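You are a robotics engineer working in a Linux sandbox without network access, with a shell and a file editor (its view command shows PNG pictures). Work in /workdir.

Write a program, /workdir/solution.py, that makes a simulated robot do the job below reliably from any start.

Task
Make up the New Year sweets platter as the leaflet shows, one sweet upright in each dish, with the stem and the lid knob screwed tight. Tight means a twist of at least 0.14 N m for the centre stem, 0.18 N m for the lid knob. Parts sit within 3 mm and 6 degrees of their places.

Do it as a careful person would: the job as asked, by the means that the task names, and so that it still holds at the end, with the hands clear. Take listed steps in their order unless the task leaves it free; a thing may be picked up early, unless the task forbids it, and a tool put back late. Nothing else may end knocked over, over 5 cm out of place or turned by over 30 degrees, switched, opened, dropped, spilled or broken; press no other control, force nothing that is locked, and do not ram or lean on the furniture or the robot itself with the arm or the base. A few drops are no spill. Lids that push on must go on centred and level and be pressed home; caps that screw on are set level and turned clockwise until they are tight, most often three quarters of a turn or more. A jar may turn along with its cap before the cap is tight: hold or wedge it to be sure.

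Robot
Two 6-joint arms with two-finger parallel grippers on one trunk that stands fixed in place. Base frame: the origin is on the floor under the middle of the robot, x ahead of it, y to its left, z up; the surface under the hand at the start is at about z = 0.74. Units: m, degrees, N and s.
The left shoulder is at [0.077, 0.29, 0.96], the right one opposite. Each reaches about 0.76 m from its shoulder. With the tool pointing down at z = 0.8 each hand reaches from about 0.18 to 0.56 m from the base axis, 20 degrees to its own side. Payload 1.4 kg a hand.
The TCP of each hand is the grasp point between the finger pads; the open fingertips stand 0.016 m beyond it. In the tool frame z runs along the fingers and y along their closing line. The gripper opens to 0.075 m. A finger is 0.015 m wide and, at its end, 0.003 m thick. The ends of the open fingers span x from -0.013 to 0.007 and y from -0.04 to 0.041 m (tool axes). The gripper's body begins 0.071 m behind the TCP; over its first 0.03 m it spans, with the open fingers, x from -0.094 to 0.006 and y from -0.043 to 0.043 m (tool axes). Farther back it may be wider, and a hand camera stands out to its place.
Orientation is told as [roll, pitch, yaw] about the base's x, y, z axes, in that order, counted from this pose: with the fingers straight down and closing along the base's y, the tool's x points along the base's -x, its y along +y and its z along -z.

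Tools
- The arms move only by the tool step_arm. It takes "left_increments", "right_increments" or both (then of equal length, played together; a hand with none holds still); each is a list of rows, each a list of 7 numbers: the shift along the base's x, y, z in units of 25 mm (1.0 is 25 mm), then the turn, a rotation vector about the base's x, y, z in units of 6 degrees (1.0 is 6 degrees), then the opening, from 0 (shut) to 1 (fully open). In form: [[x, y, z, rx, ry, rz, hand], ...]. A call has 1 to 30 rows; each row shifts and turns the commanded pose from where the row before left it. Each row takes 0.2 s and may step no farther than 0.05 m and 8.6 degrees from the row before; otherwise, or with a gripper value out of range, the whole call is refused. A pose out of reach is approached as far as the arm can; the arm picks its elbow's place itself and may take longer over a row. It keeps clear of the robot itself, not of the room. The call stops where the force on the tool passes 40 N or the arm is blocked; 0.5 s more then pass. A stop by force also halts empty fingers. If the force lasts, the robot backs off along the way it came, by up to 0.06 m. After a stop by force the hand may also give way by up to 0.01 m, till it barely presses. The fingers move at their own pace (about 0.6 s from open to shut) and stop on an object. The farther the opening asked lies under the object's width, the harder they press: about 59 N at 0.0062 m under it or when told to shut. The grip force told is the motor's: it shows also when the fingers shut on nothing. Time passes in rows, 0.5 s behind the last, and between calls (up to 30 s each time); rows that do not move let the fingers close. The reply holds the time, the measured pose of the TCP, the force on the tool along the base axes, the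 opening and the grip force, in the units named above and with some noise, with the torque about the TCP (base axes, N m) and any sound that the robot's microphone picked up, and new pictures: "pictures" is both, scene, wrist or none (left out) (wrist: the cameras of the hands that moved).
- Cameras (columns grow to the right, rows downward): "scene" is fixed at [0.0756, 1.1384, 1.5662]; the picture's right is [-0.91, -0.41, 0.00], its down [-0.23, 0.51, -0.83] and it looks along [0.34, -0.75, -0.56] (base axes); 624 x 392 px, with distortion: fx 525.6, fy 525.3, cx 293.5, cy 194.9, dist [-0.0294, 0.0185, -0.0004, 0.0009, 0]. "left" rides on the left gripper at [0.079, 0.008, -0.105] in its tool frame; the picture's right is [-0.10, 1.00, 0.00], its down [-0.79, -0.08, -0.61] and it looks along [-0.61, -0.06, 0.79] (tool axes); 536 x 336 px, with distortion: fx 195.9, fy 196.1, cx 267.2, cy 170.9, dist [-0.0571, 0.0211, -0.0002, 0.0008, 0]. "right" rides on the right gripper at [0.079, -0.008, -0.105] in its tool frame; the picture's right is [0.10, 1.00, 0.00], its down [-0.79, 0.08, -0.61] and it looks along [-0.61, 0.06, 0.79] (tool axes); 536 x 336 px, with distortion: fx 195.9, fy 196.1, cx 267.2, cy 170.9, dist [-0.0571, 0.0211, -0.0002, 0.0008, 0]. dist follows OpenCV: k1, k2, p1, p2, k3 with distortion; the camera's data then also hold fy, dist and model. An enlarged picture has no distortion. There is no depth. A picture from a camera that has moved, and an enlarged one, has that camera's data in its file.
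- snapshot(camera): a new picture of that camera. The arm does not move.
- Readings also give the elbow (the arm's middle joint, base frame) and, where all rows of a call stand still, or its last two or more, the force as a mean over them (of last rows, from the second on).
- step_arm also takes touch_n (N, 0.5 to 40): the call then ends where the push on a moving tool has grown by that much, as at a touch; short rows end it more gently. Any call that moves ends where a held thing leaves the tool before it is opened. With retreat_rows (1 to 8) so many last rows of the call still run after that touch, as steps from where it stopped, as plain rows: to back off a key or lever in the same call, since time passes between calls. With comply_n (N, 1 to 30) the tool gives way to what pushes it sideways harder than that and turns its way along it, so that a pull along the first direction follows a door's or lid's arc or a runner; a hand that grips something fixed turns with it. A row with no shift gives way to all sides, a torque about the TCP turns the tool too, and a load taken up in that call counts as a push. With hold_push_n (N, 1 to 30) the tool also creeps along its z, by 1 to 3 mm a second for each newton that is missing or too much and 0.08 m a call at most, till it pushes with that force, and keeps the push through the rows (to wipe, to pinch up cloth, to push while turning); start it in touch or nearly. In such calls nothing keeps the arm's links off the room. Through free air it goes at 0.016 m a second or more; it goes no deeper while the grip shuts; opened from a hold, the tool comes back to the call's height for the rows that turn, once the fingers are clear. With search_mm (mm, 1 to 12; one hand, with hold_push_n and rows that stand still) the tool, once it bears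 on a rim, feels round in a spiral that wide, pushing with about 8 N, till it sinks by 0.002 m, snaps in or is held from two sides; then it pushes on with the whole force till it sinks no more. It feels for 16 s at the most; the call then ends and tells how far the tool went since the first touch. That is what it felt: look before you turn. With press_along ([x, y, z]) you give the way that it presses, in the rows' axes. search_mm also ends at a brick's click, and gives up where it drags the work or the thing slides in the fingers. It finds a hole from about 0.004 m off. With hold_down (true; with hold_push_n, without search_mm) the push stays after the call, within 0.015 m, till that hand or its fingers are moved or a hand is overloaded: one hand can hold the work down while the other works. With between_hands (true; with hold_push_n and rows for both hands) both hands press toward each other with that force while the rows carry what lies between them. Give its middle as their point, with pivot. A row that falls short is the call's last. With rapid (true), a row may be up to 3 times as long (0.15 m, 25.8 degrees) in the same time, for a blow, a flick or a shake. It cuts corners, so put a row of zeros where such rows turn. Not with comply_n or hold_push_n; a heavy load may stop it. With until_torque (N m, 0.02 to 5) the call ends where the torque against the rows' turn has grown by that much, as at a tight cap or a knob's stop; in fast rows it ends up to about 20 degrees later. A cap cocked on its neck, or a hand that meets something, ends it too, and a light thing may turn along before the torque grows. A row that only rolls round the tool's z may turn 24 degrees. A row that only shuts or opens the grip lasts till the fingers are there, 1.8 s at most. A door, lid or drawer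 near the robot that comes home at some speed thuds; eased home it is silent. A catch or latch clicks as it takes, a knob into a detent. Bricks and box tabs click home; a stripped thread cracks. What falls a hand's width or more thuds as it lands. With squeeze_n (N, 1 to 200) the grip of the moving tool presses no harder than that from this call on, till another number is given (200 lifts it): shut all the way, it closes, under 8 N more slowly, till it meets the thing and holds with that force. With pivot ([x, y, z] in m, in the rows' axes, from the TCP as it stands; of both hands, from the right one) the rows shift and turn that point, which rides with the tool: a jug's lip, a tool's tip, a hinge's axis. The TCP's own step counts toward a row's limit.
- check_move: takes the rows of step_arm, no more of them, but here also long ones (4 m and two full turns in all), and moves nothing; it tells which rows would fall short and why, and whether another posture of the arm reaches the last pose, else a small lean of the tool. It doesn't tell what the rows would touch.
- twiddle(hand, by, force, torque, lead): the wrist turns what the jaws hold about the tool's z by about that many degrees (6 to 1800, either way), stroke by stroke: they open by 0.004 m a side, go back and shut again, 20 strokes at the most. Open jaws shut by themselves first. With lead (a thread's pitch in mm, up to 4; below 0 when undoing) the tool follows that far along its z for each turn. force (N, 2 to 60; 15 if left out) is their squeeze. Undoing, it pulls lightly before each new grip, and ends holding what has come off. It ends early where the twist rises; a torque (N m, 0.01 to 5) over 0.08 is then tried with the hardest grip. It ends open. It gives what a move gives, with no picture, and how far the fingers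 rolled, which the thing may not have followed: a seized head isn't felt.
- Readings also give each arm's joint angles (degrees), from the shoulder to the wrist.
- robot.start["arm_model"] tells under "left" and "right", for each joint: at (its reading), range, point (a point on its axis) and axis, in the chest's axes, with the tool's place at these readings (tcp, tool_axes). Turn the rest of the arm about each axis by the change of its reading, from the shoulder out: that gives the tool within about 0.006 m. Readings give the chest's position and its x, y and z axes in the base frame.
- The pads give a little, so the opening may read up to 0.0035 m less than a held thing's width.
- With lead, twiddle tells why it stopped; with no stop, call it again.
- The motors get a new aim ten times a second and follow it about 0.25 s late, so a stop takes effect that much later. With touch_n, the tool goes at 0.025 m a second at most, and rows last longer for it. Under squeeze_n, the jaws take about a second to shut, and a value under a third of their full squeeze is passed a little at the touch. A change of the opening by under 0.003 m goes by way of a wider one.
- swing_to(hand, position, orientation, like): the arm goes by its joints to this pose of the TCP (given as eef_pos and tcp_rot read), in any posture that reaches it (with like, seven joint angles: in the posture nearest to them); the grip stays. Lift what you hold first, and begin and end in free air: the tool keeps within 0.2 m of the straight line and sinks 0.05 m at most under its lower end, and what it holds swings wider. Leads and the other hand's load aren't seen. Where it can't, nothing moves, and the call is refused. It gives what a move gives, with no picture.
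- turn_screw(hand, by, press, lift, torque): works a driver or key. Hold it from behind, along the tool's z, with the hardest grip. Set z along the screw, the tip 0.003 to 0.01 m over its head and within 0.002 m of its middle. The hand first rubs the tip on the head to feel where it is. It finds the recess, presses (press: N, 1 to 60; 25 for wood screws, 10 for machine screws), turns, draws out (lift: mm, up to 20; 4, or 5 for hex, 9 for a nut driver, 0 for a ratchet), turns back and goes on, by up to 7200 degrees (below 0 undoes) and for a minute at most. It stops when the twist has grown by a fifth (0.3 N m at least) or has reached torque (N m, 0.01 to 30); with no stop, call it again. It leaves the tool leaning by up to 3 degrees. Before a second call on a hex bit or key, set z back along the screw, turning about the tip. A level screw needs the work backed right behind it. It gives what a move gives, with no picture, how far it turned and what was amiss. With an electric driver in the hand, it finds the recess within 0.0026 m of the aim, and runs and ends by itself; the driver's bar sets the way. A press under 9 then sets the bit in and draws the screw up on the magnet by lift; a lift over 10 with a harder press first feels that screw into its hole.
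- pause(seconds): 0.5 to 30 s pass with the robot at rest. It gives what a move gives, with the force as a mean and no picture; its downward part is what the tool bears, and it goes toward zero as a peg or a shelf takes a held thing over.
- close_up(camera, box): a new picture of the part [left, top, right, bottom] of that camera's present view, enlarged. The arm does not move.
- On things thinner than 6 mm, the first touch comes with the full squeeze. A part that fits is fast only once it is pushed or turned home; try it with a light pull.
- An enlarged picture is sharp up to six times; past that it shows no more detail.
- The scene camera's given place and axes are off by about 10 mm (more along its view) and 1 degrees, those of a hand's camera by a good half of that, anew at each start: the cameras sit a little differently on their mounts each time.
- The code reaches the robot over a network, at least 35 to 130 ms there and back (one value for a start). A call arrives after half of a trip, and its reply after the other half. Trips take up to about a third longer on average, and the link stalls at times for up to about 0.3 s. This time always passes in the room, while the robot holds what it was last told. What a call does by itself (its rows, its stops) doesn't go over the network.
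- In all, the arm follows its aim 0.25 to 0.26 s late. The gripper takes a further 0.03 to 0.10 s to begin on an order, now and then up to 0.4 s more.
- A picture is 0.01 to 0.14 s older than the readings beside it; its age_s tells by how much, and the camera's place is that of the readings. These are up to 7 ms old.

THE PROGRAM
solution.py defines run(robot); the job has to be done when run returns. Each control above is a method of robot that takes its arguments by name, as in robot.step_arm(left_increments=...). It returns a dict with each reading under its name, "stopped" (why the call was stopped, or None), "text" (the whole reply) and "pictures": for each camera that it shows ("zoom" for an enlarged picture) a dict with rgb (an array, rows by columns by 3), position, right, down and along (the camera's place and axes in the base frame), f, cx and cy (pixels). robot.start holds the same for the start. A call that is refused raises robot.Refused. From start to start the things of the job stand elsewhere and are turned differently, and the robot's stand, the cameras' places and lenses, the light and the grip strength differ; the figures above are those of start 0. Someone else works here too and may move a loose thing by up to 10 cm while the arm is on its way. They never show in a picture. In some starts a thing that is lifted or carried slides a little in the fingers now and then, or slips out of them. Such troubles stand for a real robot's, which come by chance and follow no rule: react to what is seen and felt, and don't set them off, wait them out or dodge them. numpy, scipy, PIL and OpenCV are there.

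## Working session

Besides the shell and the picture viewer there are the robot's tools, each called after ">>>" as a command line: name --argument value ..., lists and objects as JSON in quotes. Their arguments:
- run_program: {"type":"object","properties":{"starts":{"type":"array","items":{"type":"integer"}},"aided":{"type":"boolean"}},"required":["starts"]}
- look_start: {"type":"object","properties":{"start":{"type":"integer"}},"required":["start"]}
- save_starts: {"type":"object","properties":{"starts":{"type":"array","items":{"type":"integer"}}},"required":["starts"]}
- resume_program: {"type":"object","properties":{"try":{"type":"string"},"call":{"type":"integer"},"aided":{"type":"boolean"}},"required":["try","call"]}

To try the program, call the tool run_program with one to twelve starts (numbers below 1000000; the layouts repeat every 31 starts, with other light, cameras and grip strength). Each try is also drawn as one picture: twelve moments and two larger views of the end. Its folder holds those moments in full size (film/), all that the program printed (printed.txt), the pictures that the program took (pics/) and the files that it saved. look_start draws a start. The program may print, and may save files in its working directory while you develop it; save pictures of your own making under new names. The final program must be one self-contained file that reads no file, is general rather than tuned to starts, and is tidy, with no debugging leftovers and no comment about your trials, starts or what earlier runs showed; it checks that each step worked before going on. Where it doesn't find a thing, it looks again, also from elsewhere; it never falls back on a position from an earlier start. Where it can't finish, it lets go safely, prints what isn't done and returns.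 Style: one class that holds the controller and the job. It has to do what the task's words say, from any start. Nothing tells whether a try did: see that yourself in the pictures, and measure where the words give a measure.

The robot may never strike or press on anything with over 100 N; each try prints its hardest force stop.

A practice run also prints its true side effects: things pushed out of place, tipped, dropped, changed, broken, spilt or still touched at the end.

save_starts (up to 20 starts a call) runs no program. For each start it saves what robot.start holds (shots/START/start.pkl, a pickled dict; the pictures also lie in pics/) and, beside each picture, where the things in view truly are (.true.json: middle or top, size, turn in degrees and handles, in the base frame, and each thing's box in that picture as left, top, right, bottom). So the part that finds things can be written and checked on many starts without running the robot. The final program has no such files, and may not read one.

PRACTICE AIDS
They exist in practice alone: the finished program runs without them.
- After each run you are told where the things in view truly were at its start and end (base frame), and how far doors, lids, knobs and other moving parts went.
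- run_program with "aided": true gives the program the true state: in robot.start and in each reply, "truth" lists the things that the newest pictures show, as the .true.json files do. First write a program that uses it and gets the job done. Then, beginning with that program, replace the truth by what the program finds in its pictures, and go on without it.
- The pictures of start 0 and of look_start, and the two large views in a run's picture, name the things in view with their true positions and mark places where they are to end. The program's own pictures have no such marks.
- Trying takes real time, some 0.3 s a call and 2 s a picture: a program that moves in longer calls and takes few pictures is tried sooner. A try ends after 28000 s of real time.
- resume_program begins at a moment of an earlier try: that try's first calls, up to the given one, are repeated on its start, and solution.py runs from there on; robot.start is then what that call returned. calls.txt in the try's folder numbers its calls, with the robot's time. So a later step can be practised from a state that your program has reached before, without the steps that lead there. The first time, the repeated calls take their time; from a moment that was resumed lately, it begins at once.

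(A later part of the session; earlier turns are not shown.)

```bash
cd /workdir && sed -n 1,540p src/e_job.py
```

```text
# ---------------------------------------------------------------- the job

ORDER = ("stem", "cream", "green", "jelly", "ingot", "lid", "knob")
TWISTS = dict(stem=0.40, knob=0.44)  # as read, which includes some 0.15 N m of the wrist's friction
HOVER, STROKE = 0.05, 50 * DEG
# Where to try in turn for a seat that is missed, in units of the thing's leeway.
ASIDES = [np.zeros(3)] * 2 + [out * rz((turn + step) * DEG)[:, 0] for out, turn in ((1.5, 0), (2.6, 30), (3, 0))
                              for step in (0, 180, 120, 300, 60, 240)]
REACHES = (1, 0.54, 0.5, 0.46, 0.42, 0.36)
PLATTER_HANDY = np.array([0.41, 0.03])
TCP, PAD = np.zeros(3), np.array([0, 0, 0.012])
# For the left hand: x, y, height over the table, yaw, tilt. The right hand mirrors them.
PARKING = (0.25, 0.335, 0.22, 10, 10)
LOOKOUTS = [(0.30, 0.14, 0.23, -10, 10), (0.42, 0.08, 0.16, -75, 10), (0.44, 0.12, 0.16, 20, 25),
            (0.45, 0.22, 0.18, -30, 40), (0.48, 0.33, 0.20, 15, 35), (0.34, 0.34, 0.20, 55, 15),
            (0.46, 0.30, 0.15, -70, 0), (0.30, 0.30, 0.16, -15, -5)]
LEAST_MATCH = dict(platter=0.4, cream=0.5, green=0.5, jelly=0.5, ingot=0.35, stem=0.35, lid=0.35, knob=0.35)


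class Job:
    """Raises RuntimeError for a mishap that another try may mend, LookupError where none can."""

    def __init__(self, robot):
        self.robot, self.arms, self.seats = robot, {}, seats()
        for side in SIDES:
            T, picture = read_pose(robot.start, side), robot.start["pictures"][side]
            self.arms[side] = SimpleNamespace(
                side=side, aim=T, q=read_joints(robot.start, side), play=np.zeros(6), opening=0.075, width=0.075,
                twist=0.0, thing=None, held=None, taken=None, misjudged=None, move=None, parked=False,
                errors=ERROR_MEANS.copy(), expected=ERROR_MEANS.copy(), doubt=np.diag(ERROR_SPREADS ** 2),
                mount=inverse(T) @ camera_pose(picture), lens=lens_of(picture))
        self.things = [SimpleNamespace(number=number, kind=kind, T=None, lost=True, seated=None, done=False,
                                       tight=False, tried=[], misfits=0)
                       for number, kind in enumerate(k for k in KINDS for _ in range(KINDS[k].count))]
        self.platter, self.table, self.room = self.things[0], None, np.full(MAP_SIZE, TABLE, np.float32)
        self.jostled = False
        self.note(robot.start)

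    # ------------------------------------------------------------ moving an arm

    def note(self, reply):
        for side, arm in self.arms.items():
            q = read_joints(reply, side)
            arm.play = np.clip(arm.play - (q - arm.q), -PLAY, PLAY)
            arm.q, arm.width, arm.twist = q, reply[side + "_grip_width"], reply[side + "_ft_torque"][2]

    def bent(self, arm, q):
        """What the gears make of these joint readings, coming from the present ones."""
        return q + np.clip(arm.play - (q - arm.q), -PLAY, PLAY) + GIVE * gravity_torques(arm.side, q)

    def tool(self, arm, q=None):
        return true_tool(arm.side, self.bent(arm, arm.q if q is None else q), arm.errors)

    def order_for(self, arm, q):
        """The pose to command so that the arm, with its sag and its load, is drawn toward these joint angles."""
        load = KINDS[arm.thing.kind].weight if arm.thing else 0
        return on_grid(forward(arm.side, q - SAG + pushing(arm.side, q, load * UP)))

    def ease(self, arm):
        """Commands the pose that the arm has, so that the commanded pose is known again."""
        arm.aim = self.order_for(arm, arm.q)
        try:
            self.note(self.robot.swing_to(hand=arm.side, position=arm.aim[:3, 3].tolist(),
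                                          orientation=angles_of(arm.aim).tolist(),
                                          like=np.insert(arm.q / DEG, 2, 0).tolist()))
        except self.robot.Refused:
            arm.aim = forward(arm.side, arm.q)

    def send(self, arm, aims, may_stop=False, **options):
        """Gives the arm these joint aims in turn. Tells why it stopped, if it may and did."""
        rows = []
        for q in aims:
            start, step = arm.aim, step_between(arm.aim, self.order_for(arm, q))
            parts = int(max(np.linalg.norm(step[:3]) / 0.049, np.linalg.norm(step[3:]) / (8.5 * DEG))) + 1
            for k in range(parts):
                before, arm.aim = arm.aim, on_grid(moved(start, step * (k + 1) / parts))
                row = step_between(before, arm.aim) / np.repeat([0.025, 6 * DEG], 3)
                rows.append([*row.tolist(), float(arm.opening / 0.075)])
        fell_short = False
        for k in range(0, len(rows), 30):
            reply = self.robot.step_arm(**{arm.side + "_increments": rows[k:k + 30]}, **options)
            self.note(reply)
            fell_short |= "out of reach" in reply["text"]
            if reply["stopped"]:
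                self.ease(arm)
                if may_stop:
                    return reply["stopped"]
                raise RuntimeError(reply["stopped"])
        if fell_short:
            self.ease(arm)

    def leading(self, arm, path):
        """Aims that lead the joints along a path by as much as their friction holds them back."""
        return [q + friction_lag(arm.side, q) * np.clip((q - before) * len(path) / (0.1 * DEG), -1, 1)
                for before, q in zip([arm.q, *path], path)]

    def follow(self, arm, path):
        """Takes the joints along a path."""
        path = np.vstack([np.linspace(a, b, int(np.abs(b - a)[:5].max() / (6 * DEG)) + 2)[1:]
                          for a, b in zip([arm.q, *path], path)])
        aims, steps, play = self.leading(arm, path), np.diff([arm.q, *path], axis=0), arm.play
        self.send(arm, aims + aims[-1:] * 2)
        for step in steps:
            play = np.clip(play - step, -PLAY, PLAY)
        arm.play = np.where(np.abs(steps).sum(0) > 2 * DEG, play, arm.play)

    def shift(self, arm, q):
        """Takes the joints to angles near their present ones."""
        self.follow(arm, np.linspace(arm.q, q, int(np.abs(q - arm.q).max() / (2 * DEG)) + 4)[1:])

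    def glide(self, arm, T, pace):
        start = self.tool(arm)
        step = step_between(start, T)
        count = int(max(np.linalg.norm(step[:3]) / pace, np.linalg.norm(step[3:]) / (6 * DEG))) + 1
        self.follow(arm, [readings_for(arm.side, moved(start, step * (k + 1) / count), arm.errors)
                          for k in range(count)])

    def travel(self, arm, T):
        """Goes to T, with the other arm out of the way."""
        for other in self.arms.values():
            if other is not arm and not other.parked:
                self.park(other)
        self.ease(arm)
        self.cross(arm, T)
        arm.parked = False

    def cross(self, arm, T):
        """Goes to T over the things on the table, drawn in as far as the leaflet and the arm's reach demand."""
        points = hand_points(max(arm.opening, arm.width))
        if arm.thing:
            points = np.vstack([points, apply(arm.held, body_points(arm.thing.kind))])
        ground, berth = height_map(self.resting(), 0.02), cv2.dilate(self.room, np.ones((23, 23)))

        def fault(P):
            wanted, got = apply(P, points), apply(self.tool(arm, readings_for(arm.side, P, arm.errors)), points)
            return max(0, -clearance(berth, wanted)) + max(0, np.abs(got - wanted).max() - 0.006)

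        ways = (arched(sweep(arm.side, self.tool(arm), T, reach), points, ground) for reach in REACHES)
        way = min(ways, key=lambda way: sum(map(fault, way)))
        path = [readings_for(arm.side, P, arm.errors) for P in way + [T]]
        self.follow(arm, path)
        if np.abs(arm.q - path[-1]).max() > 15 * DEG:
            raise RuntimeError(f"the {arm.side} arm doesn't get to its place")

    def posture(self, arm, x, y, height, yaw, tilt):
        s = SIDES[arm.side]
        return pose([x, s * y, TABLE + height], tool_axes(s * yaw * DEG, tilt * DEG))

    def park(self, arm):
        self.cross(arm, self.posture(arm, *PARKING))
        arm.parked = True

    def grip(self, arm, opening, squeeze=None):
        self.send(arm, [arm.q])
        arm.opening, options = opening, {"squeeze_n": squeeze} if squeeze else {}
        row = [0.0] * 6 + [float(opening / 0.075)]
        self.note(self.robot.step_arm(**{arm.side + "_increments": [row, row]}, **options))

    # ------------------------------------------------------------ fine moves
    # A joint comes to rest a little off its aim, and sticks when it is to turn by a small angle. So a
    # fine move turns few joints while the rest stand still, and starts from what the readings tell.

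    def rates(self, arm, q, point):
        return jacobian(arm.side, q + arm.errors[:6], point - arm.errors[12:15])

    def solved(self, arm, q, point, goal, joints):
        """q with these joints turned so that a point of the tool comes as near to goal as they can bring it."""
        q = q.copy()
        for _ in range(6):
            here = apply(self.tool(arm, q), point)
            q[joints] += np.linalg.lstsq(self.rates(arm, q, here)[:3, joints], goal - here, rcond=None)[0]
        return np.clip(q, JOINT_LOW + 1.5 * DEG, JOINT_HIGH - 1.5 * DEG)

    def over(self, arm, T, point, height):
        """The joint readings from which a plunge by this height ends in the tool pose T."""
        return self.solved(arm, readings_for(arm.side, T, arm.errors), point, apply(raised(T, height), point),
                           [0, *PLUNGERS])

    def trim(self, arm, point, goal, within, joint, others=PLUNGERS):
        """Turns one joint until the others, turned later, can bring a point of the tool within this of goal."""
        extra = 0.0
        for _ in range(5):
            q, before = self.solved(arm, arm.q, point, goal, [joint, *others]), arm.q
            change = (q - before) * np.eye(6)[joint]
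            if np.linalg.norm(apply(self.tool(arm, q), point) - apply(self.tool(arm, q - change), point)) < within:
                return
            self.shift(arm, before + change + extra * np.sign(change))
            extra = extra + 0.15 * DEG if (arm.q - before)[joint] / change[joint] < 0.3 else 0.0

    def align(self, arm, T, point, height):
        """Gets ready for a plunge by this height that ends in the tool pose T. Tells whether the arm had to swing."""
        q, before = self.over(arm, T, point, height), arm.q
        if (np.abs(q - arm.q) > np.array([0.5, 1.5, 0.7, 2.5, 1.0, 0.5]) * DEG).any():
            self.shift(arm, q)
        self.trim(arm, point, apply(T, point), 0.0025, 0)
        self.trim(arm, point, apply(T, point), 0.001, 4)
        return abs(arm.q[0] - before[0]) > 0.15 * DEG

    def plunge(self, arm, point, goal):
        """Takes a point of the tool straight down or up to goal, or onto what lies between, by the
        shoulder and the wrist's pitch alone. Tells where the point got to."""
        start, path = apply(self.tool(arm), point), [arm.q]
        for share in np.linspace(0, 1, int(abs(goal[2] - start[2]) / 0.0035) + 3)[1:]:
            place = start + (goal - start) * np.minimum(1, share * np.array([2.5, 2.5, 1]))
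            path.append(self.solved(arm, path[-1], point, place, PLUNGERS))
        aims = self.leading(arm, path[1:])
        self.send(arm, aims + aims[-1:])
        return apply(self.tool(arm), point)

    def lift(self, arm, height):
        self.plunge(arm, TCP, raised(self.tool(arm), height)[:3, 3])

    def descend(self, arm, T, thing):
        """Plunges the open fingers to the pose T round a thing, and sets them true if they end well off it."""
        goal = apply(T, PAD)
        if self.plunge(arm, PAD, goal)[2] < goal[2] + 0.007:
            for joint, others in ((3, [1, 4]), (4, [1]), (1, [])):
                self.trim(arm, PAD, goal, 0.002, joint, others)
        if np.linalg.norm(apply(self.tool(arm), PAD) - goal) > 0.005:
            self.lose(thing, "doesn't let the fingers down")

    def land(self, arm, point, goal, depth):
        """Sets a point of the held thing true just over goal. Then the shoulder alone nods, so that the point
        passes through goal and goes deeper by depth, if nothing is in the way. Tells how far it sank below goal.
        The wrist's roll, where it points the right way, sets a round thing more finely than its pitch does."""
        kind = KINDS[arm.thing.kind]
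        self.plunge(arm, point, goal + 0.0045 * UP)
        first = 5 if kind.folds == 24 and abs(arm.q[5]) > 35 * DEG else 3
        self.trim(arm, point, goal, 0.4 * kind.leeway, first, [1, 4])
        self.trim(arm, point, goal, 0.4 * kind.leeway, 4, [1])
        q = self.solved(arm, arm.q, point, goal, [1])
        self.follow(arm, np.linspace(arm.q, q - SHOULDER * depth / self.rates(arm, q, goal)[2, 1], 8)[1:])
        return goal[2] - apply(self.tool(arm), point)[2]

    def wrist_path(self, arm, poses):
        """Joint angles that turn the tool through these poses while the shoulder and the elbow stand still."""
        q, path, joints = arm.q.copy(), [], [0, 3, 4, 5]
        weight = 1 / np.array([0.0003, 0.0003, 0.003, 1.5 * DEG, 1.5 * DEG, DEG])
        for T in poses:
            for _ in range(3):
                now = self.tool(arm, q)
                J = self.rates(arm, q, now[:3, 3])[:, joints]
                q[joints] += np.linalg.lstsq(J * weight[:, None], step_between(now, T) * weight, rcond=None)[0]
            path.append(q.copy())
        return path

    # ------------------------------------------------------------ seeing

    def resting(self, *but):
        held = [arm.thing for arm in self.arms.values()]
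        return [t for t in self.things if not t.lost and not any(t is other for other in (*held, *but))]

    def on_platter(self, kind, T):
        return apart(T, self.platter.T) < PLATTER_RADIUS + KINDS[kind].radius / 2

    def strays(self):
        """The things that lie on the platter without being in their places."""
        return [t for t in self.resting(self.platter) if not t.done and self.on_platter(t.kind, t.T)]

    def ground(self, margin, *but):
        return np.maximum(self.room, height_map(self.resting(*but), margin))

    def set_camera(self, view):
        view.tool = true_tool(view.arm.side, view.bent, view.arm.errors)
        view.T = view.tool @ moved(view.arm.mount, view.arm.errors[6:12])

    def view_of(self, arm, picture):
        view = SimpleNamespace(
            arm=arm, image=cv2.GaussianBlur(np.float32(picture["rgb"]), (0, 0), 0.6),
            bent=self.bent(arm, joints_at(arm.side, camera_pose(picture) @ inverse(arm.mount))), **lens_of(picture))
        self.set_camera(view)
        view.free = beside_hand(view, view.tool, arm.width)
        return view

    def look(self, arm, around=None):
        """A picture from the arm's camera: the whole of it, or enlarged round these points."""
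        if around is None:
            return self.view_of(arm, self.robot.snapshot(camera=arm.side)["pictures"][arm.side])
< truncated lines 279-285 >
...n DISHES and t.done]
        return alone(thing.kind) + (dishes if thing is self.platter else [])

    def cover(self, view, but):
        """For each pixel, the height of the top of the other things that lie there."""
        bodies = [apply(t.T, body_points(t.kind)) for t in self.resting(but) if t.kind not in ("platter", "lid")]
        if view.arm.thing and view.arm.thing is not but and view.arm.thing.kind != "lid":
            bodies.append(apply(view.tool @ view.arm.held, body_points(view.arm.thing.kind)))
        cover = np.zeros(view.image.shape[:2], np.float32)
        for points in sorted(bodies, key=lambda p: p[:, 2].max()):
            if ((points - view.T[:3, 3]) @ view.T[:3, 2]).min() > 0.03:
                paint(view, cover, points, float(points[:, 2].max()), 1)
        return cover

    def measure(self, view, thing, T, spread, reach, turns=(0,)):
        """The fit of a thing within about reach of T, or None if the picture doesn't show it there."""
        parts = self.parts(thing)
        if exposure(view, thing.kind, T) < 0.25:
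            return None
        cover = self.cover(view, thing)
        best = fit(view, parts, T, spread, 0.003, cover)
        if best.match < 0.92:
            best = max(best, fit_nearby(view, parts, T, turns, reach, spread, cover) or best, key=lambda f: f.match)
        if thing.kind in SMALL and share_of(view, "red", apply(best.T, ring(0.007, 0.018))) > 0.6:
            return None
        return best if best.match > LEAST_MATCH[thing.kind] and best.shown > 0.25 else None

    def locate(self, view, thing):
        """The fit of a thing that rests on another, near its last pose."""
        kind = thing.kind
        rise, lean = (0.0005, 0.02) if kind in SWEETS else (0.001, 0.04) if kind in SMALL else (0.004, 0.1)
        return self.measure(view, thing, thing.T, [0.004, 0.004, rise, lean, lean, yaw_spread(kind, thing.T)], 0.012)

    def sightings(self, view, reach, farthest):
        """Sightings of the things that stand on the table itself."""
        self.set_camera(view)
        found = []
        for thing in self.resting():
            if thing.T[2, 3] == TABLE and np.linalg.norm(thing.T[:3, 3] - view.T[:3, 3]) < farthest:
                lean = 0.001 if thing.kind in SMALL else 0.02
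                turns = [a + b for a in ((0, 120, 240) if thing.kind in DISHES else (0,))
                         for b in ((-10, 0, 10) if KINDS[thing.kind].folds < 24 else (0,))]
                fitted = self.measure(view, thing, thing.T, [0.006] * 3 + [lean, lean, yaw_spread(thing.kind)],
                                      reach, np.array(turns) * DEG)
                found += [sighting(view, thing, fitted)] if fitted else []
        return found

    def adjust(self, sightings, keep):
        """Solves for the arms' errors and the places of the things on the table that suit these sightings best."""
        slots = {side: np.arange(17) + 17 * k for k, side in enumerate(self.arms)}
        things = {s.thing.number: s.thing for s in sightings}
        slots.update({number: np.arange(3) + 34 + 3 * k for k, number in enumerate(things)})
        for tolerance in (1e4, 300, 30, 12, 12):
            H, b = np.eye(34 + 3 * len(things)) * 10, np.zeros(34 + 3 * len(things))
            for side, arm in self.arms.items():
                H[np.ix_(slots[side], slots[side])] = np.linalg.inv(arm.doubt)
                b[slots[side]] = np.linalg.solve(arm.doubt, arm.expected - arm.errors)
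            for s in sightings:
                self.set_camera(s.view)
                arm, seen, axes = s.view.arm, s.view.T @ s.T, np.kron(np.eye(2), s.view.T[:3, :3])
                miss, weight = step_between(seen, s.thing.T), axes @ s.weight @ axes.T
                weight /= 1 + miss @ weight @ miss / tolerance
                J = np.hstack([sensitivity(arm.side, s.view.bent, arm.errors, arm.mount, s.thing.T[:3, 3]),
                               -np.eye(6)[:, [0, 1, 5]]])
                at = np.r_[slots[arm.side], slots[s.thing.number]]
                H[np.ix_(at, at)] += J.T @ weight @ J
                b[at] += J.T @ weight @ miss
            step = np.linalg.solve(H, b)
            for side, arm in self.arms.items():
                arm.errors = arm.errors + step[slots[side]]
            for number, thing in things.items():
                x, y, yaw = step[slots[number]]
                thing.T = standing(thing.T[:2, 3] + [x, y], heading(thing.T) + yaw * (KINDS[thing.kind].folds < 24))
        for side, arm in self.arms.items() if keep else ():
            arm.expected, arm.doubt = arm.errors, np.linalg.inv(H)[np.ix_(slots[side], slots[side])]
        for thing in self.things:
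            thing.T = thing.T if thing.seated is None else self.platter.T @ thing.seated

    def refresh(self, view, reach=0.012):
        """Updates what this picture shows of the things on the table and of the arm's errors. Tells what was seen."""
        view.arm.doubt = view.arm.doubt + np.diag(ERROR_DRIFTS ** 2)
        found = self.sightings(view, reach, 0.36)
        self.adjust(found, keep=True)
        self.set_camera(view)
        return {s.thing.number for s in found}

    def check_fingers(self, arm):
        """Finds the camera's seat on the hand from the outline of the open fingers."""
        view = self.look(arm, apply(self.tool(arm), np.vstack(finger_lumps(0.075, 2))))
        view.free = np.pad(np.ones(np.subtract(view.free.shape, 4), np.float32), 2)
        fingers = alone("fingers")
        guesses = [pose(view.tool[:3, 3] + d * view.T[:3, 2], view.tool[:3, :3]) for d in (-0.012, 0, 0.012)]
        fitted = max((fit(view, fingers, T, [0.008] * 3 + [0.012] * 3, 0.007) for T in guesses), key=lambda f: f.match)
        if fitted.match > 0.5:
            J = sensitivity(arm.side, view.bent, arm.errors, arm.mount, fitted.T[:3, 3]) * (np.arange(17) // 6 == 1)
            noise = np.linalg.inv(fitted.information + np.eye(6)) + np.diag(np.square([0.0005] * 3 + [0.01] * 3))
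            gain = arm.doubt @ J.T @ np.linalg.inv(J @ arm.doubt @ J.T + noise)
            arm.expected = arm.errors = arm.errors + gain @ step_between(fitted.T, view.tool)
            arm.doubt = arm.doubt - gain @ J @ arm.doubt

    def platter_in(self, view, near, reach):
        """The platter's fit, from a guess that may be well off, also in height."""
        parts = self.parts(self.platter)
        guesses = [moved(near, np.array([0, 0, z, 0, 0, a * DEG])) for z in (-0.02, 0, 0.02) for a in (-15, 0, 15)]
        T, _ = search(view, parts, guesses, reach, 0.003)
        for slack in (0.008, 0.003):
            fitted = fit(view, parts, T, [0.02] * 3 + [0.08, 0.08, 0.2], slack)
            T = fitted.T
        return fitted if fitted.match > 0.5 and fitted.shown > 0.35 else None

    def survey(self):
        """Looks the table over with both hands, which also tells their errors."""
        views = []
        for arm in self.arms.values():
            self.ease(arm)
        for arm in self.arms.values():
            for k, lookout in enumerate(LOOKOUTS):
                self.travel(arm, self.posture(arm, *lookout))
                if k in (0, 5):
                    self.check_fingers(arm)
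                views.append(self.look(arm))
        self.make_out(views)
        self.find_lost()
        feet = np.vstack([apply(t.T, body_points(t.kind)) for t in self.things])
        self.table = cv2.convexHull(np.float32(feet[:, :2]))
        return True

    def make_out(self, views):
        """Finds the platter in the views, then by its help the rest, and from all of it the arms' errors."""
        found = []
        for view in views:
            self.set_camera(view)
            fits = [self.platter_in(view, pose(place), 0.05) for place in patches(view, "platter")[:1]]
            found += [(view, f) for f in fits if f and abs(heading(f.T)) < 30 * DEG]
        if not found:
            raise LookupError("no platter in sight")
        self.platter.T, self.platter.lost = standing(np.median([f.T[:2, 3] for _, f in found], axis=0)), False
        self.adjust([sighting(view, self.platter, f) for view, f in found], keep=False)
        self.room = leaflet_room(self.leaflet_in(views))
        seen = [(kind, f) for view in views for kind in ORDER for f in candidates(view, kind, self.room)]
        votes = [sum(g.match ** 8 for other, g in seen if other == kind and apart(f.T, g.T) < 0.015
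                     and abs(wrapped(heading(f.T) - heading(g.T), 2 * np.pi / KINDS[kind].folds)) < 20 * DEG)
                 + 0.1 * f.match for kind, f in seen]
        for k in np.argsort(votes)[::-1]:
            kind, f = seen[k]
            missing = [t for t in self.things if t.kind == kind and t.lost]
            gaps = [apart(f.T, t.T) - 0.5 * (KINDS[kind].radius + KINDS[t.kind].radius) for t in self.resting()]
            if missing and votes[k] > 0.25 and min(gaps) > 0.02:
                missing[0].T, missing[0].lost = standing(f.T[:2, 3], heading(f.T)), False
        for reach, keep in ((0.012, False), (0.004, True)):
            self.adjust([s for view in views for s in self.sightings(view, reach, 0.5)], keep)
        self.room = leaflet_room(self.leaflet_in(views))

    def leaflet_in(self, views):
        """The place of the leaflet's foot, which lies behind the platter."""
        guess, information, pull = standing(self.platter.T[:2, 3] + [0.155, 0]), np.eye(2) / 0.01 ** 2, np.zeros(2)
        for view in views:
            self.set_camera(view)
            f = fit(view, alone("leaflet"), guess, [0.01, 0.01] + [1e-4] * 4, 0.015, self.cover(view, None))
            if f.match > 0.4:
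                information += f.information[:2, :2]
                pull += f.information[:2, :2] @ (f.T - guess)[:2, 3]
        return standing(guess[:2, 3] + np.linalg.solve(information, pull))

    def lookouts_round(self, near):
        """Arms and poses from which to look at a place from several sides, the near ones first."""
        arm = min(self.arms.values(), key=lambda arm: apart(near, pose(arm_base(arm.side))) + 0.08 * arm.parked)
        return self.lookouts_of(arm, near, [(0.12, 0.01), (0.18, 0.08)], (0, 65, -65))

    def lookouts_of(self, arm, near, stands, rolls):
        """The arm and its poses for a look at a place: at these heights and distances back, rolled by these angles."""
        swing, far = bearing(arm.side, near), apart(near, pose(arm_base(arm.side)))
        tilt, ground = np.clip(150 * (far - 0.33), 0, 40) * DEG, self.ground(0.02)
        for (height, back), roll in product(stands, rolls):
            out = np.clip(far - back - height * np.tan(tilt), 0.2, 0.56)
            place = arm_base(arm.side)[:2] + out * rz(swing)[:2, 0]
            T = pose([*place, TABLE + height], tool_axes(swing, tilt) @ rz(roll * DEG))
            if self.strain(arm, T, hand_points(0.075), ground, 0) < np.inf:
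                yield arm, T

    def look_from(self, arm, T):
        arm.opening = arm.opening if arm.thing else 0.075
        self.travel(arm, T)
        view = self.look(arm)
        self.refresh(view)
        return view

    def find(self, thing):
        """Looks for a thing that is lost: first round its last place, then all over the table."""
        tried = []
        everywhere = [(arm, self.posture(arm, *lookout)) for arm in self.arms.values() for lookout in LOOKOUTS]
        for arm, T in ([] if thing.T is None else [*self.lookouts_round(thing.T)]) + everywhere:
            view = self.look_from(arm, T)
            if thing is self.platter:
                self.regain_platter(view)
            for place in self.leads(view, thing) if thing.lost and thing is not self.platter else ():
                if thing.lost and sum(np.linalg.norm(place - other) < 0.03 for other in tried) < 2:
                    tried.append(place)
                    self.examine(thing, place)
            if not thing.lost:
                return
        raise LookupError(f"a {KINDS[thing.kind].name} is not to be found")

    def find_lost(self):
        for thing in self.things:
            if thing.lost:
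                self.find(thing)

    def regain_platter(self, view):
        fitted = self.platter_in(view, self.platter.T, 0.12)
        self.platter.lost = not fitted
        if fitted:
            self.platter.T = standing(fitted.T[:2, 3], heading(fitted.T))

    def leads(self, view, thing):
        """The places where a picture or its last pose suggest this thing's middle, the likeliest first."""
        kind = thing.kind
        fits = candidates(view, kind, self.room)
        for place, lean in product(places_of(view, kind, self.room) if kind in SMALL else (), LEANS.get(kind, ())):
            guesses = [lying(kind, place + 0.018 * UP, yaw * DEG, lean * DEG) for yaw in range(0, 360, 20)]
            fits.append(fit(view, alone(kind), search(view, alone(kind), guesses, 0.012)[0], [0.005] * 3 + [0.2] * 3))
        found = [(f.match, apply(f.T, middle_of(kind))) for f in fits if f.shown > 0.4 and f.match > 0.55]
        if thing.T is not None:
            last = apply(thing.T, middle_of(kind))
            found = [(0.6, last), *((match - 1.5 * np.linalg.norm(place - last), place) for match, place in found)]
        return [place for _, place in sorted(found, key=lambda item: -item[0]) if self.vacant(place, kind, 0.028)]

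    def vacant(self, place, kind, berth):
        """Whether a place is this far from the middle of each known thing of about the size of this kind."""
        return all(np.linalg.norm(apply(t.T, middle_of(t.kind)) - place) > berth
                   for t in self.resting(self.platter) if (t.kind in SMALL) == (kind in SMALL))

    def examine(self, thing, place):
        """Looks at a place from several sides, to learn whether the thing is there, and how it stands or lies."""
        kind, views = thing.kind, []
        for arm, T in [*self.lookouts_round(pose(place))][:3]:
            self.look_from(arm, T)
            views.append(self.look(arm, place + (KINDS[kind].radius + 0.03) * np.vstack([np.eye(3), -np.eye(3)])))
        for view in views:
            self.set_camera(view)
        if views:
            T, match = attitude(views, [self.cover(view, thing) for view in views], kind, place)
            bare = heights(height_map(self.resting(), 0), apply(T, body_points(kind))).max() < TABLE + 0.001
            rest = settled(kind, T, bare)
            if (match > (0.65 if kind in DISHES else 0.5) and abs(rest[2, 3] - T[2, 3]) < 0.02
                    and self.vacant(apply(T, middle_of(kind)), kind, 0.018)):
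                thing.T, thing.lost = rest, False

    def lose(self, thing, why):
        thing.lost = True
        raise RuntimeError(f"the {KINDS[thing.kind].name} {why}")

    # ------------------------------------------------------------ planning

    def strain(self, arm, T, hand, ground, rise=HOVER):
        """How awkward it is to come down to this tool pose; inf if it is out of reach, or if the hand would meet
```

```bash
cd /workdir && sed -n 540,1043p src/e_job.py
```

```text
        """How awkward it is to come down to this tool pose; inf if it is out of reach, or if the hand would meet
        the ground, the trunk or the parked other hand."""
        room, elbow = np.inf, np.inf
        if apart(T, pose(arm_base(arm.side))) > 0.8:
            return np.inf
        for P in (T, raised(T, rise)):
            q = rough_readings(arm.side, P, arm.errors)
            room, elbow = min(room, joint_room(q)), min(elbow, q[2])
            if room < 5 * DEG:
                return np.inf
        if clearance(ground, apply(T, hand)) < 0.001:
            return np.inf
        x, y, z = apply(forward(arm.side, q), hand).T
        if x.min() < TRUNK_FRONT or ((x < 0.43) & (SIDES[arm.side] * y < -0.21) & (z > TABLE + 0.14)).any():
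            return np.inf
        return max(0, 55 - elbow / DEG) / 25 + max(0, 15 - room / DEG) / 10

    def stances(self, kind, T, ground, leaving, among=None):
        """For each arm and grasp that can take a thing at T (or leave it there): the strain, and T turned to suit."""
        folds, found = 1 if kind == "platter" else KINDS[kind].folds, {}
        turned = np.array([T @ pose(R=rz(2 * np.pi * k / folds)) for k in range(folds)])
        rise = 0.085 if kind == "lid" and leaving else HOVER
        if among is None:
            fallen = kind in SMALL and lean_of(T) > 12 * DEG
            among = product(self.arms, [k for k, grasp in enumerate(GRASPS[kind]) if grasp.tumbling == fallen])
        for side, number in among:
            grasp, ways = GRASPS[kind][number], []
            tools = turned @ grasp.tool
            for k in np.flatnonzero((np.abs(tools[:, 2, 1]) < 0.55) & (tools[:, 2, 2] < -0.55)):
                roll = abs(wrapped(heading(tools[k, :3, :3] @ DOWN) - bearing(side, T)))
                strain = self.strain(self.arms[side], tools[k], grasp.hands[leaving], ground, rise)
                strain += 0.5 * abs(roll - 65 * DEG) if leaving and folds == 24 else 0.1 * roll
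                ways.append((strain + 2 * abs(tools[k, 2, 1]), k))
            strain, k = min(ways, default=(np.inf, 0))
            if strain < np.inf:
                found[side, number] = strain + grasp.drawback / 2, turned[k]
        return found

    def joined(self, thing, takes, leaves, seat=None):
        """The easiest move that takes a thing in one of these ways and leaves it in one of those, if there is any."""
        moves = [SimpleNamespace(strain=takes[key][0] + leaves[key][0] + thing.tried.count(key), key=key,
                                 arm=self.arms[key[0]], grasp=GRASPS[thing.kind][key[1]], thing=thing, seat=seat,
                                 source=takes[key][1], goal=leaves[key][1])
                 for key in takes if key in leaves]
        return min(moves, key=lambda move: move.strain, default=None)

    def free_spots(self, thing, near, ground):
        """Well-spread places for a thing where the table is known to be and to be bare, the nearest first."""
        radius, spots = KINDS[thing.kind].radius, []
        bare = cv2.distanceTransform(np.uint8(ground < TABLE + 0.001), cv2.DIST_L2, 5) * CELL
        grid = np.mgrid[0.24:0.62:0.015, -0.5:0.55:0.015].reshape(2, -1).T
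        for xy in grid[np.argsort(np.linalg.norm(grid - near, axis=1))]:
            if (heights(bare, xy) > radius + 0.015 and cv2.pointPolygonTest(self.table, tuple(xy), True) > 0.6 * radius
                    and all(np.linalg.norm(xy - other) > 0.05 for other in spots)):
                spots.append(xy)
        return spots[:14]

    def next_move(self, things):
        """The next move of one of these things: onto a seat or, where no grasp does that, to a spot on the way.
        The hand stays steep at the seat if it can, since its camera judges distances badly at a slant."""
        kind = things[0].kind
        astray = [t for t in self.strays() if t.kind == kind][:1]
        things, ground = astray or things, self.ground(0.002, *astray)
        takes = [self.stances(kind, t.T, self.ground(0.003, t), False)
                 or self.stances(kind, t.T, self.ground(0, t), False, None if astray else ()) for t in things]
        free = [seat for seat in self.seats if seat.kind == kind and not seat.thing]
        ways = [self.stances(kind, self.platter.T @ seat.T, ground, True) for seat in free]
        for tilt in (25 * DEG, 32 * DEG, 40 * DEG, 90 * DEG):
            leaves = [{key: way[key] for key in way if GRASPS[kind][key[1]].tilt < tilt} for way in ways]
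            direct = [[m for m in (self.joined(t, take, leave, seat) for t, take in zip(things, takes)) if m]
                      for seat, leave in zip(free, leaves)]
            moves = min(filter(None, direct), key=len, default=None) or self.first_legs(things, takes, leaves)
            if moves:
                return min(moves, key=lambda move: move.strain)

    def first_legs(self, things, takes, leaves):
        """Moves to spots on the table from which a second move goes on to a seat, with the strain of both."""
        kind, moves = things[0].kind, []
        for thing, take in zip(things, takes):
            ground = self.ground(0.005, thing)
            spots = self.free_spots(thing, self.platter.T[:2, 3] - [0.08, 0], ground) if take and any(leaves) else []
            for spot in placings(kind, spots):
                there = self.joined(thing, take, self.stances(kind, spot, ground, True, take))
                onward = [self.joined(thing, self.stances(kind, spot, ground, False, leave), leave)
                          for leave in (leaves if there else ())]
                if any(onward):
                    there.strain += min(move.strain for move in onward if move)
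                    moves.append(there)
        return moves

    # ------------------------------------------------------------ handling

    def approach(self, arm, thing, stance):
        """Comes over a tool pose, given in the thing's frame, and looks at the thing from there."""
        before = thing.T
        self.travel(arm, self.tool(arm, self.over(arm, before @ stance, PAD, HOVER)))
        self.look_after(self.look(arm), thing)
        if np.abs(step_between(before, thing.T) / np.repeat([0.012, 12 * DEG], 3)).max() > 1:
            raise RuntimeError(f"the {KINDS[thing.kind].name} has been moved")

    def pick(self, move):
        arm, thing, grasp = move.arm, move.thing, move.grasp
        arm.opening, arm.move, thing.T = grasp.openings[0], move, move.source
        self.approach(arm, thing, grasp.tool)
        stance = thing.T @ grasp.tool
        self.align(arm, stance, PAD, HOVER)
        self.descend(arm, stance, thing)
        self.grip(arm, 0, grasp.squeeze)
        if not -0.0028 < arm.width - grasp.width < 0.0035:
            self.lose(thing, "is not between the fingers")
        off = apply(inverse(stance), self.tool(arm)[:3, 3]) * [1, 0, 1]
        arm.thing, arm.held = thing, inverse(stance @ pose(off)) @ thing.T
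        arm.taken = arm.held

    def look_after(self, view, thing):
        """Updates a thing's pose from a picture that ought to show it."""
        seen = self.refresh(view)
        fitted = self.locate(view, thing) if thing.T[2, 3] != TABLE else None
        if fitted:
            thing.T = fitted.T
        elif thing.number not in seen:
            self.lose(thing, "is not where it was")

    def check_hold(self, arm):
        """Measures how the thing sits in the fingers, which leave it free only in their own plane."""
        thing, dish = arm.thing, arm.thing.kind in DISHES
        if not -0.0028 < arm.width - arm.move.grasp.width < 0.0035:
            raise RuntimeError(f"the {KINDS[thing.kind].name} has slipped in the fingers")
        view = self.look(arm, apply(self.tool(arm) @ arm.held, 1.15 * body_points(thing.kind)))
        T, leeway = view.tool @ arm.taken, 0.003 if thing.kind in SMALL else 0.005
        spread = [leeway] * 3 + [10 * leeway] * 2 + [yaw_spread(thing.kind) / 3]
        fitted = self.measure(view, thing, view.tool @ arm.held, spread, 0.008)
        if fitted:
            axes = turning_about(view.tool[:3, 3], T[:3, 3]) @ np.kron(np.eye(2), view.tool[:3, :3])
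            miss = step_between(T, fitted.T)
            doubt = doubt_of(view, thing.kind, fitted, 0.02 if dish else 0.03 if thing.kind == "ingot" else 0.007)
            for slid in (1, 2, 4):
                give = [0.002 * slid, 0.0006 if dish else 0.0004, 0.002 * slid, 0.03, 0.04 * slid, 0.03]
                prior = axes @ np.diag(np.square(give)) @ axes.T
                if miss @ np.linalg.solve(prior + doubt, miss) < 10:
                    break
            arm.held = inverse(view.tool) @ moved(T, prior @ np.linalg.solve(prior + doubt, miss))

    def put(self, arm, goal, seat=None):
        """Takes the held thing over its goal, looks at both, and lowers it."""
        thing, kind, place = arm.thing, KINDS[arm.thing.kind], inverse(self.platter.T) @ goal
        height, socket = max((seat.entry if seat else 0) + 0.018, 0.034), kind.socket * UP
        self.travel(arm, self.tool(arm, self.over(arm, goal @ inverse(arm.held), apply(arm.held, socket), height)))
        arm.misjudged = None
        for aside in ASIDES[:None if thing.kind in TWISTS else 8]:
            for _ in range(3):
                if seat:
                    self.look_after(self.look(arm), self.platter)
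                    goal = self.platter.T @ place
                self.check_hold(arm)
                if not self.align(arm, goal @ inverse(arm.held), apply(arm.held, socket), height) or not seat:
                    break
            point, home = apply(arm.held, socket), apply(goal, socket)
            if self.lower(arm, point, home, seat, rz(bearing(arm.side, goal)) @ aside * kind.leeway):
                self.release(arm, goal)
                return
            self.plunge(arm, point, home + height * UP)
        raise RuntimeError(f"the {kind.name} doesn't go in")

    def lower(self, arm, point, home, seat, aside):
        """Takes a point of the held thing home, through its seat's mouth if there is one. Tells whether it went."""
        if not seat or seat.kind in SWEETS:
            end = self.plunge(arm, point, home - 0.002 * UP)
            if seat and np.linalg.norm((end - home)[:2]) > 0.001:
                self.land(arm, point, np.r_[home[:2], end[2]], 0.0012)
            return True
        mouth = home + seat.entry * UP + aside
        if seat.kind in DISHES:
            return self.land(arm, point, mouth, 0.006) > 0.003 and self.land(arm, point, home, 0.0025) > -0.004
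        point = point if arm.misjudged is None else point + arm.misjudged
        sank = self.land(arm, point, mouth, 0.008)
        if sank > 0.003:
            return self.plunge(arm, point, home + (seat.rest - 0.004) * UP)[2] < mouth[2] - 0.0045
        if arm.misjudged is None:
            # A touch before its time shows that the thing lies farther along the camera's ray than it seemed.
            ray, up = point - arm.mount[:3, 3], self.tool(arm)[2, :3]
            arm.misjudged = (0.6 * ray / (ray @ up) + 0.4 * up) * np.clip(sank - 0.0012, -0.005, 0.002)
        return False

    def release(self, arm, T):
        """Leaves the held thing, which is at about T, and lifts the hand off it."""
        thing = arm.thing
        self.grip(arm, arm.move.grasp.openings[1])
        thing.T, arm.thing = T, None
        self.lift(arm, HOVER)

    def carry(self, move):
        arm, thing, seat = move.arm, move.thing, move.seat
        place = inverse(self.platter.T) @ move.goal
        thing.tried.append(move.key)
        self.pick(move)
        self.jostled = bool(seat) and thing.kind in DISHES  # a dish that goes amiss can lift another out of its bay
        self.lift(arm, 0.025)
        self.put(arm, self.platter.T @ place if seat else move.goal, seat)
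        if seat:
            self.check_seat(arm, thing, seat, place)
        self.jostled = False

    def check_seat(self, arm, thing, seat, place):
        """Looks whether a thing that was just let go sits in its place."""
        thing.T = raised(self.platter.T @ place, seat.rest)
        self.look_after(self.look(arm), thing)
        miss = step_between(raised(self.platter.T @ place, seat.rest), thing.T)
        if not sits(thing, miss):
            thing.misfits += 1
            raise RuntimeError(f"the {KINDS[thing.kind].name} doesn't sit in its place")
        play = np.array([1, 1, 0, 0, 0, 20]) * (0 if seat.rest else KINDS[thing.kind].leeway)
        thing.seated = inverse(self.platter.T) @ moved(self.platter.T @ place, np.clip(miss, -play, play))
        seat.T, seat.thing, thing.done = place, thing, True

    def measure_seats(self, filled):
        """Looks at the platter with both hands. Tells for each of these seats that comes into view, by its
        index, how far off it the pictures show its thing."""
        measures, arms = {}, sorted(self.arms.values(), key=lambda arm: arm.parked)
        for arm, T in [way for arm in arms for way in self.lookouts_of(arm, self.platter.T, [(0.12, 0)], (70, -70))]:
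            self.look_from(arm, T)
            view = self.look(arm, apply(self.platter.T, body_points("platter")))
            for k, seat in enumerate(filled) if self.platter.number in self.refresh(view) else ():
                if exposure(view, seat.kind, seat.thing.T) > 0.7:
                    found, fitted = measures.setdefault(k, []), self.locate(view, seat.thing)
                    if fitted and fitted.match > LEAST_MATCH[seat.kind] + 0.2:
                        miss = step_between(self.platter.T @ seat.T, fitted.T)
                        found.append((miss, doubt_of(view, seat.kind, fitted, 0.03)))
        if not measures:
            self.lose(self.platter, "is not where it was")
        return measures

    def review(self, kind=None):
        """Takes back the dishes and sweets that are off their places. Those of this kind are judged most finely."""
        filled = [seat for seat in self.seats if seat.thing and seat.kind in DISHES + SWEETS
                  and all(apart(seat.thing.T, stray.T) > 0.05 for stray in self.strays())]
        off = []
        for k, found in self.measure_seats(filled).items() if filled else ():
            seat, thing, miss = filled[k], filled[k].thing, pooled(found)
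            if not found or not sits(thing, miss, 0.0003 if seat.kind == kind else 0.001):
                thing.T = moved(self.platter.T @ seat.T, miss * [1, 1, 0, 0, 0, 1])
                thing.lost, thing.misfits = not found or seat.kind in DISHES, thing.misfits + 1
                seat.thing, thing.seated, thing.done = None, None, False
                off.append(KINDS[seat.kind].name)
        self.jostled = False
        if off:
            raise RuntimeError(f"a {' and a '.join(off)} turned out not to be in place")

    def set_upright(self, thing):
        """Tips a fallen thing toward upright, or first lays it where there is room for that."""
        kind, ground = thing.kind, self.ground(0.006, thing)
        spots = self.free_spots(thing, thing.T[:2, 3], ground)

        def moves(take, lean, spots):
            goals = (laid(kind, lying(kind, [*xy, TABLE], yaw * DEG, lean * DEG))
                     for xy, yaw in product(spots, range(0, 360, 30)))
            found = filter(None, (self.joined(thing, take, self.stances(kind, T, ground, True, take)) for T in goals))
            return sorted(found, key=lambda move: move.strain + 4 * apart(move.source, move.goal))

        take = (self.stances(kind, thing.T, self.ground(0.003, thing), False)
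                or self.stances(kind, thing.T, self.ground(0, thing), False))
        for lean in (0, 15, LEANS[kind][0], 105):
            for move in moves(take, lean, spots)[:40]:
                if lean < lean_of(thing.T) / DEG - 40 or lean < 20 or moves(
                        self.stances(kind, move.goal, ground, False), max(15, lean - 100), [move.goal[:2, 3]]):
                    self.carry(move)
                    thing.lost = True
                    return
        if not self.make_way([thing]):
            raise LookupError(f"no grasp sets the fallen {KINDS[kind].name} upright")

    def hook(self, thing):
        """Draws a dish that lies out of reach nearer, with the shut fingers inside it."""
        ground, hand, ways = self.ground(0.002), hand_points(0), []
        tilts, rolls = range(20, 56, 5), (0, 70, -70, 90, -90, 105, -105)
        for arm, tilt, roll, back, aside in product(self.arms.values(), tilts, rolls,
                                                    (0, 0.008, 0.016), (0, 0.012, -0.012)):
            yaw = bearing(arm.side, thing.T)
            tip = pose(thing.T[:3, 3] + rz(yaw) @ [-back, aside, 0.013], tool_axes(yaw, tilt * DEG) @ rz(roll * DEG))
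            strain = self.strain(arm, tip @ pose([0, 0, -0.016]), hand[hand[:, 2] < -0.035], ground)
            ways.append((strain + tilt / 30 + 30 * (back + abs(aside)), arm, tip @ pose([0, 0, -0.016])))
        strain, arm, stance = min(ways, key=lambda way: way[0])
        if strain == np.inf or thing.kind not in DISHES:
            raise LookupError(f"no grasp takes the {KINDS[thing.kind].name} to its place")
        others, here = np.vstack([apply(t.T, body_points(t.kind)) for t in self.resting(thing)]), thing.T[:2, 3]
        pulls = {turn: -0.085 * rz(bearing(arm.side, thing.T) + turn * DEG)[:, 0] for turn in range(-50, 51, 10)}
        gaps = {turn: distance_to_track(others, here, here + 0.7 * pull[:2]).min() for turn, pull in pulls.items()}
        pull = pulls[max(pulls, key=lambda turn: min(0.06, gaps[turn]) - abs(turn) / 5000)]
        arm.opening, stance = 0, inverse(thing.T) @ stance
        self.approach(arm, thing, stance)
        self.glide(arm, thing.T @ stance, 0.007)
        self.glide(arm, pose(pull) @ thing.T @ stance, 0.007)
        self.glide(arm, pose(HOVER * UP - 0.2 * pull) @ self.tool(arm), 0.008)
        thing.T, thing.lost = pose(0.7 * pull) @ thing.T, True

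    def draw_platter(self):
        """One step toward having the platter where both hands work well on it. Tells whether it is there."""
        platter, start, ways = self.platter, self.platter.T[:2, 3], []
        bodies = [(t, apply(t.T, body_points(t.kind))) for t in self.resting(platter)]
        for xy in np.mgrid[0.38:0.62:0.01, -0.1:0.2:0.01].reshape(2, -1).T:
            if cv2.pointPolygonTest(self.table, tuple(xy), True) > 0.085:
                blocking = [t for t, points in bodies if distance_to_track(points, start, xy).min()
                            < min(PLATTER_RADIUS + 0.012, distance_to_track(points, start, start).min() - 0.002)]
                if all(t.kind in SMALL for t in blocking):
                    ways.append((np.linalg.norm((xy - PLATTER_HANDY) * [1, 0.6]) + 0.008 * len(blocking), xy, blocking))
        cost, xy, blocking = min(ways, key=lambda way: way[0], default=(np.inf, start, []))
        if np.linalg.norm((start - PLATTER_HANDY) * [1, 0.6]) < cost + 0.025:
            return True
        if blocking:
            track = height_map([SimpleNamespace(kind="lid", T=standing(at)) for at in np.linspace(start, xy, 4)], 0.012)
            move = next(filter(None, (self.way_aside(thing, track) for thing in blocking)), None)
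            if not move:
                return True
            self.carry(move)
        else:
            self.drag(standing(xy, heading(platter.T)))
        return False

    def make_way(self, things):
        """Sets aside a loose thing that alone keeps the hands from one of these. Tells whether there was one."""
        for thing, other in product(things, self.resting(self.platter)):
            if other is not thing and not other.done and apart(thing.T, other.T) < KINDS[other.kind].radius + 0.12:
                before, after = (self.stances(thing.kind, thing.T, self.ground(0.003, thing, gone), False)
                                 for gone in (None, other))
                here = SimpleNamespace(kind="lid", T=standing(thing.T[:2, 3]))
                move = after and not before and self.way_aside(other, height_map([here], 0.002))
                if move:
                    self.carry(move)
                    return True
        return False

    def way_aside(self, thing, barred):
        """The easiest move of a thing to a free spot outside the barred ground, if there is any."""
        ground = np.maximum(self.ground(0.005, thing), barred)
        take = self.stances(thing.kind, thing.T, self.ground(0.003, thing), False)
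        moves = [self.joined(thing, take, self.stances(thing.kind, spot, ground, True, take))
                 for spot in placings(thing.kind, self.free_spots(thing, thing.T[:2, 3], ground))]
        return min(filter(None, moves), key=lambda move: move.strain + 4 * apart(move.source, move.goal), default=None)

    def way_back(self, move):
        """Where to leave a held thing: where it came from or, if that is on the platter, on the bare table."""
        thing, ground = move.thing, self.ground(0.005)
        spots = self.free_spots(thing, move.source[:2, 3], ground) if self.on_platter(thing.kind, move.source) else []
        ways = [way for spot in placings(thing.kind, spots)
                for way in self.stances(thing.kind, spot, ground, True, [move.key]).values()]
        return min(ways, key=lambda way: way[0] + 4 * apart(way[1], move.source), default=(0, move.source))[1]

    def drag(self, goal):
        """Slides the platter by the part of its rim that goes ahead."""
        platter, ground = self.platter, self.ground(0.002, self.platter)
        takes, ahead = self.stances("platter", platter.T, ground, False), unit(goal[:3, 3] - platter.T[:3, 3])
        leaves = self.stances("platter", goal, ground, True, takes)
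        leaves = {key: (strain - 30 * (goal[:3, :3] @ GRASPS["platter"][key[1]].tool[:3, 3]) @ ahead, T)
                  for key, (strain, T) in leaves.items()}
        move = self.joined(platter, takes, leaves)
        if not move:
            raise LookupError("the platter's rim is out of reach")
        self.pick(move)
        self.glide(move.arm, goal @ inverse(move.arm.held), 0.006)
        self.release(move.arm, goal)
        self.regain_platter(self.look(move.arm))

    # ------------------------------------------------------------ screwing

    def screw_down(self, thing):
        """Turns the stem or the knob clockwise, stroke by stroke, until it is tight."""
        grasp, ground = SCREW_GRASPS[thing.kind], self.ground(0.002, thing)

        def stance(angle):
            axis = apply(self.platter.T, thing.seated[:3, 3])
            return pose(axis, rz(bearing(arm.side, self.platter.T) + angle)) @ grasp.tool

        strains = {}
        for arm in self.arms.values():
            strains[arm.side] = max(self.strain(arm, stance(a), grasp.hands[0], ground) for a in (-STROKE, 0, STROKE))
        arm = self.arms[min(strains, key=strains.get)]
        if strains[arm.side] == np.inf:
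            raise LookupError(f"the {KINDS[thing.kind].name} is out of reach")
        arm.opening = grasp.openings[0]
        self.travel(arm, self.tool(arm, self.over(arm, stance(0), PAD, HOVER)))
        self.look_after(self.look(arm), self.platter)
        self.align(arm, stance(0), PAD, HOVER)
        self.descend(arm, stance(0), self.platter)
        back, on = np.linspace(-STROKE, STROKE, 11)[1:], np.linspace(STROKE, -STROKE, 17)[1:]
        for _ in range(24):
            self.ease(arm)
            now = heading(self.tool(arm) @ inverse(stance(0)))
            self.follow(arm, self.wrist_path(arm, [stance(a) for a in back[back > min(now, 0.9 * STROKE)]]))
            self.trim(arm, TCP, stance(STROKE)[:3, 3], 0.0028, 1, [3, 4])
            self.trim(arm, TCP, stance(STROKE)[:3, 3], 0.0013, 3, [4])
            self.trim(arm, TCP, stance(STROKE)[:3, 3], 0.0013, 4, [3])
            self.clasp(arm, thing, grasp.squeeze)
            aims = self.leading(arm, self.wrist_path(arm, [stance(a) for a in on]))
            stiff = self.send(arm, aims + pushing(arm.side, arm.q, -3 * UP), True, until_torque=0.13)
            if stiff and self.tighten(arm, thing, stance):
                break
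            self.grip(arm, grasp.openings[1])
        else:
            raise RuntimeError(f"the {KINDS[thing.kind].name} doesn't get tight")
        self.grip(arm, grasp.openings[0])
        self.lift(arm, HOVER)
        self.look_after(self.look(arm), thing)
        thing.tight = True

    def clasp(self, arm, thing, squeeze):
        self.grip(arm, 0, squeeze)
        if not -0.003 < arm.width - SCREW_GRASPS[thing.kind].width < 0.002:
            raise RuntimeError(f"the fingers missed the {KINDS[thing.kind].name}")

    def tighten(self, arm, thing, stance):
        """Turns on in steps with a hard grip, pressing so that the platter stays. Tells whether it got tight."""
        self.clasp(arm, thing, 50)
        now, turn = heading(self.tool(arm) @ inverse(stance(0))), 0
        path = self.wrist_path(arm, [stance(now - a * DEG) for a in np.arange(0, 36, 0.5)])
        path += pushing(arm.side, arm.q, -8 * UP)
        while turn < len(path):
            self.send(arm, [path[turn]] * 2)
            if turn and arm.twist > TWISTS[thing.kind]:
                return True
            turn += int(np.clip(16 * (TWISTS[thing.kind] - arm.twist), 0, 5)) + 1
        return False

    # ------------------------------------------------------------ the whole

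    def advance(self, kind):
        """One step toward having all things up to this kind in their places. Tells whether they are."""
        due = [t for k in ORDER[:ORDER.index(kind) + 1] for t in self.things if t.kind == k]
        waiting = [t for t in due if not t.done]
        if self.jostled:
            self.review()
        elif waiting:
            self.bring([t for t in waiting if t.kind == waiting[0].kind])
        elif kind in TWISTS and not due[-1].tight:
            self.screw_down(due[-1])
        else:
            if kind in DISHES + SWEETS:
                self.review(kind)
            return True

    def bring(self, things):
        """Takes one of these like things toward its seat, after clearing away what is in the way."""
        clearing = (self.way_aside(stray, self.room) for stray in self.strays() if stray.kind != things[0].kind)
        move = next(filter(None, clearing), None) or self.next_move(things)
        if move:
            self.carry(move)
        elif not self.make_way(things):
            self.hook(min(things, key=lambda t: t.T[0, 3]))

    def recover(self):
        """Gets the hands empty and clear after a mishap."""
        for arm in self.arms.values():
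            thing = arm.thing
            if thing and thing is not self.platter and arm.width > 0.5 * arm.move.grasp.width:
                self.put(arm, self.way_back(arm.move))
            elif not arm.parked:
                self.grip(arm, min(0.075, max(arm.opening, arm.width + 0.012)))
                if thing:
                    place = (self.tool(arm) @ arm.held)[:3, 3]
                    level = heights(height_map(self.resting(), 0.005), place)
                    thing.T, thing.lost, arm.thing = pose([*place[:2], level]), True, None
                self.lift(arm, np.clip(TABLE + 0.14 - self.tool(arm)[2, 3], 0, HOVER))

    def persist(self, step, *arguments):
        """Repeats a step until it tells that it is through, mending mishaps on the way."""
        mishaps, shaken = 0, False
        for _ in range(60):
            try:
                if shaken:
                    self.recover()
                shaken = False
                if self.table is not None:
                    self.find_lost()
                fallen = [t for t in self.resting() if t.kind in SMALL and lean_of(t.T) > 12 * DEG]
                if fallen:
                    self.set_upright(fallen[0])
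                elif step(*arguments):
                    return
            except RuntimeError as mishap:
                print(f"Trying again: {mishap}.")
                mishaps, shaken = mishaps + 1, True
                if mishaps > 14:
                    break
        raise LookupError("too many tries failed")

    def work(self):
        try:
            self.persist(self.survey)
            self.persist(self.draw_platter)
            for kind in ORDER:
                self.persist(self.advance, kind)
        except (LookupError, self.robot.Refused) as reason:
            print(f"Giving up: {reason}.")
        try:
            self.recover()
            for arm in self.arms.values():
                self.park(arm)
        except (RuntimeError, self.robot.Refused) as reason:
            print(f"The hands are not parked: {reason}.")
        undone = [KINDS[t.kind].name for t in self.things[1:] if not t.done or (t.kind in TWISTS and not t.tight)]
        print("Not done: " + ", ".join(undone) + "." if undone else "The platter is made up.")


def run(robot):
    Job(robot).work()
```

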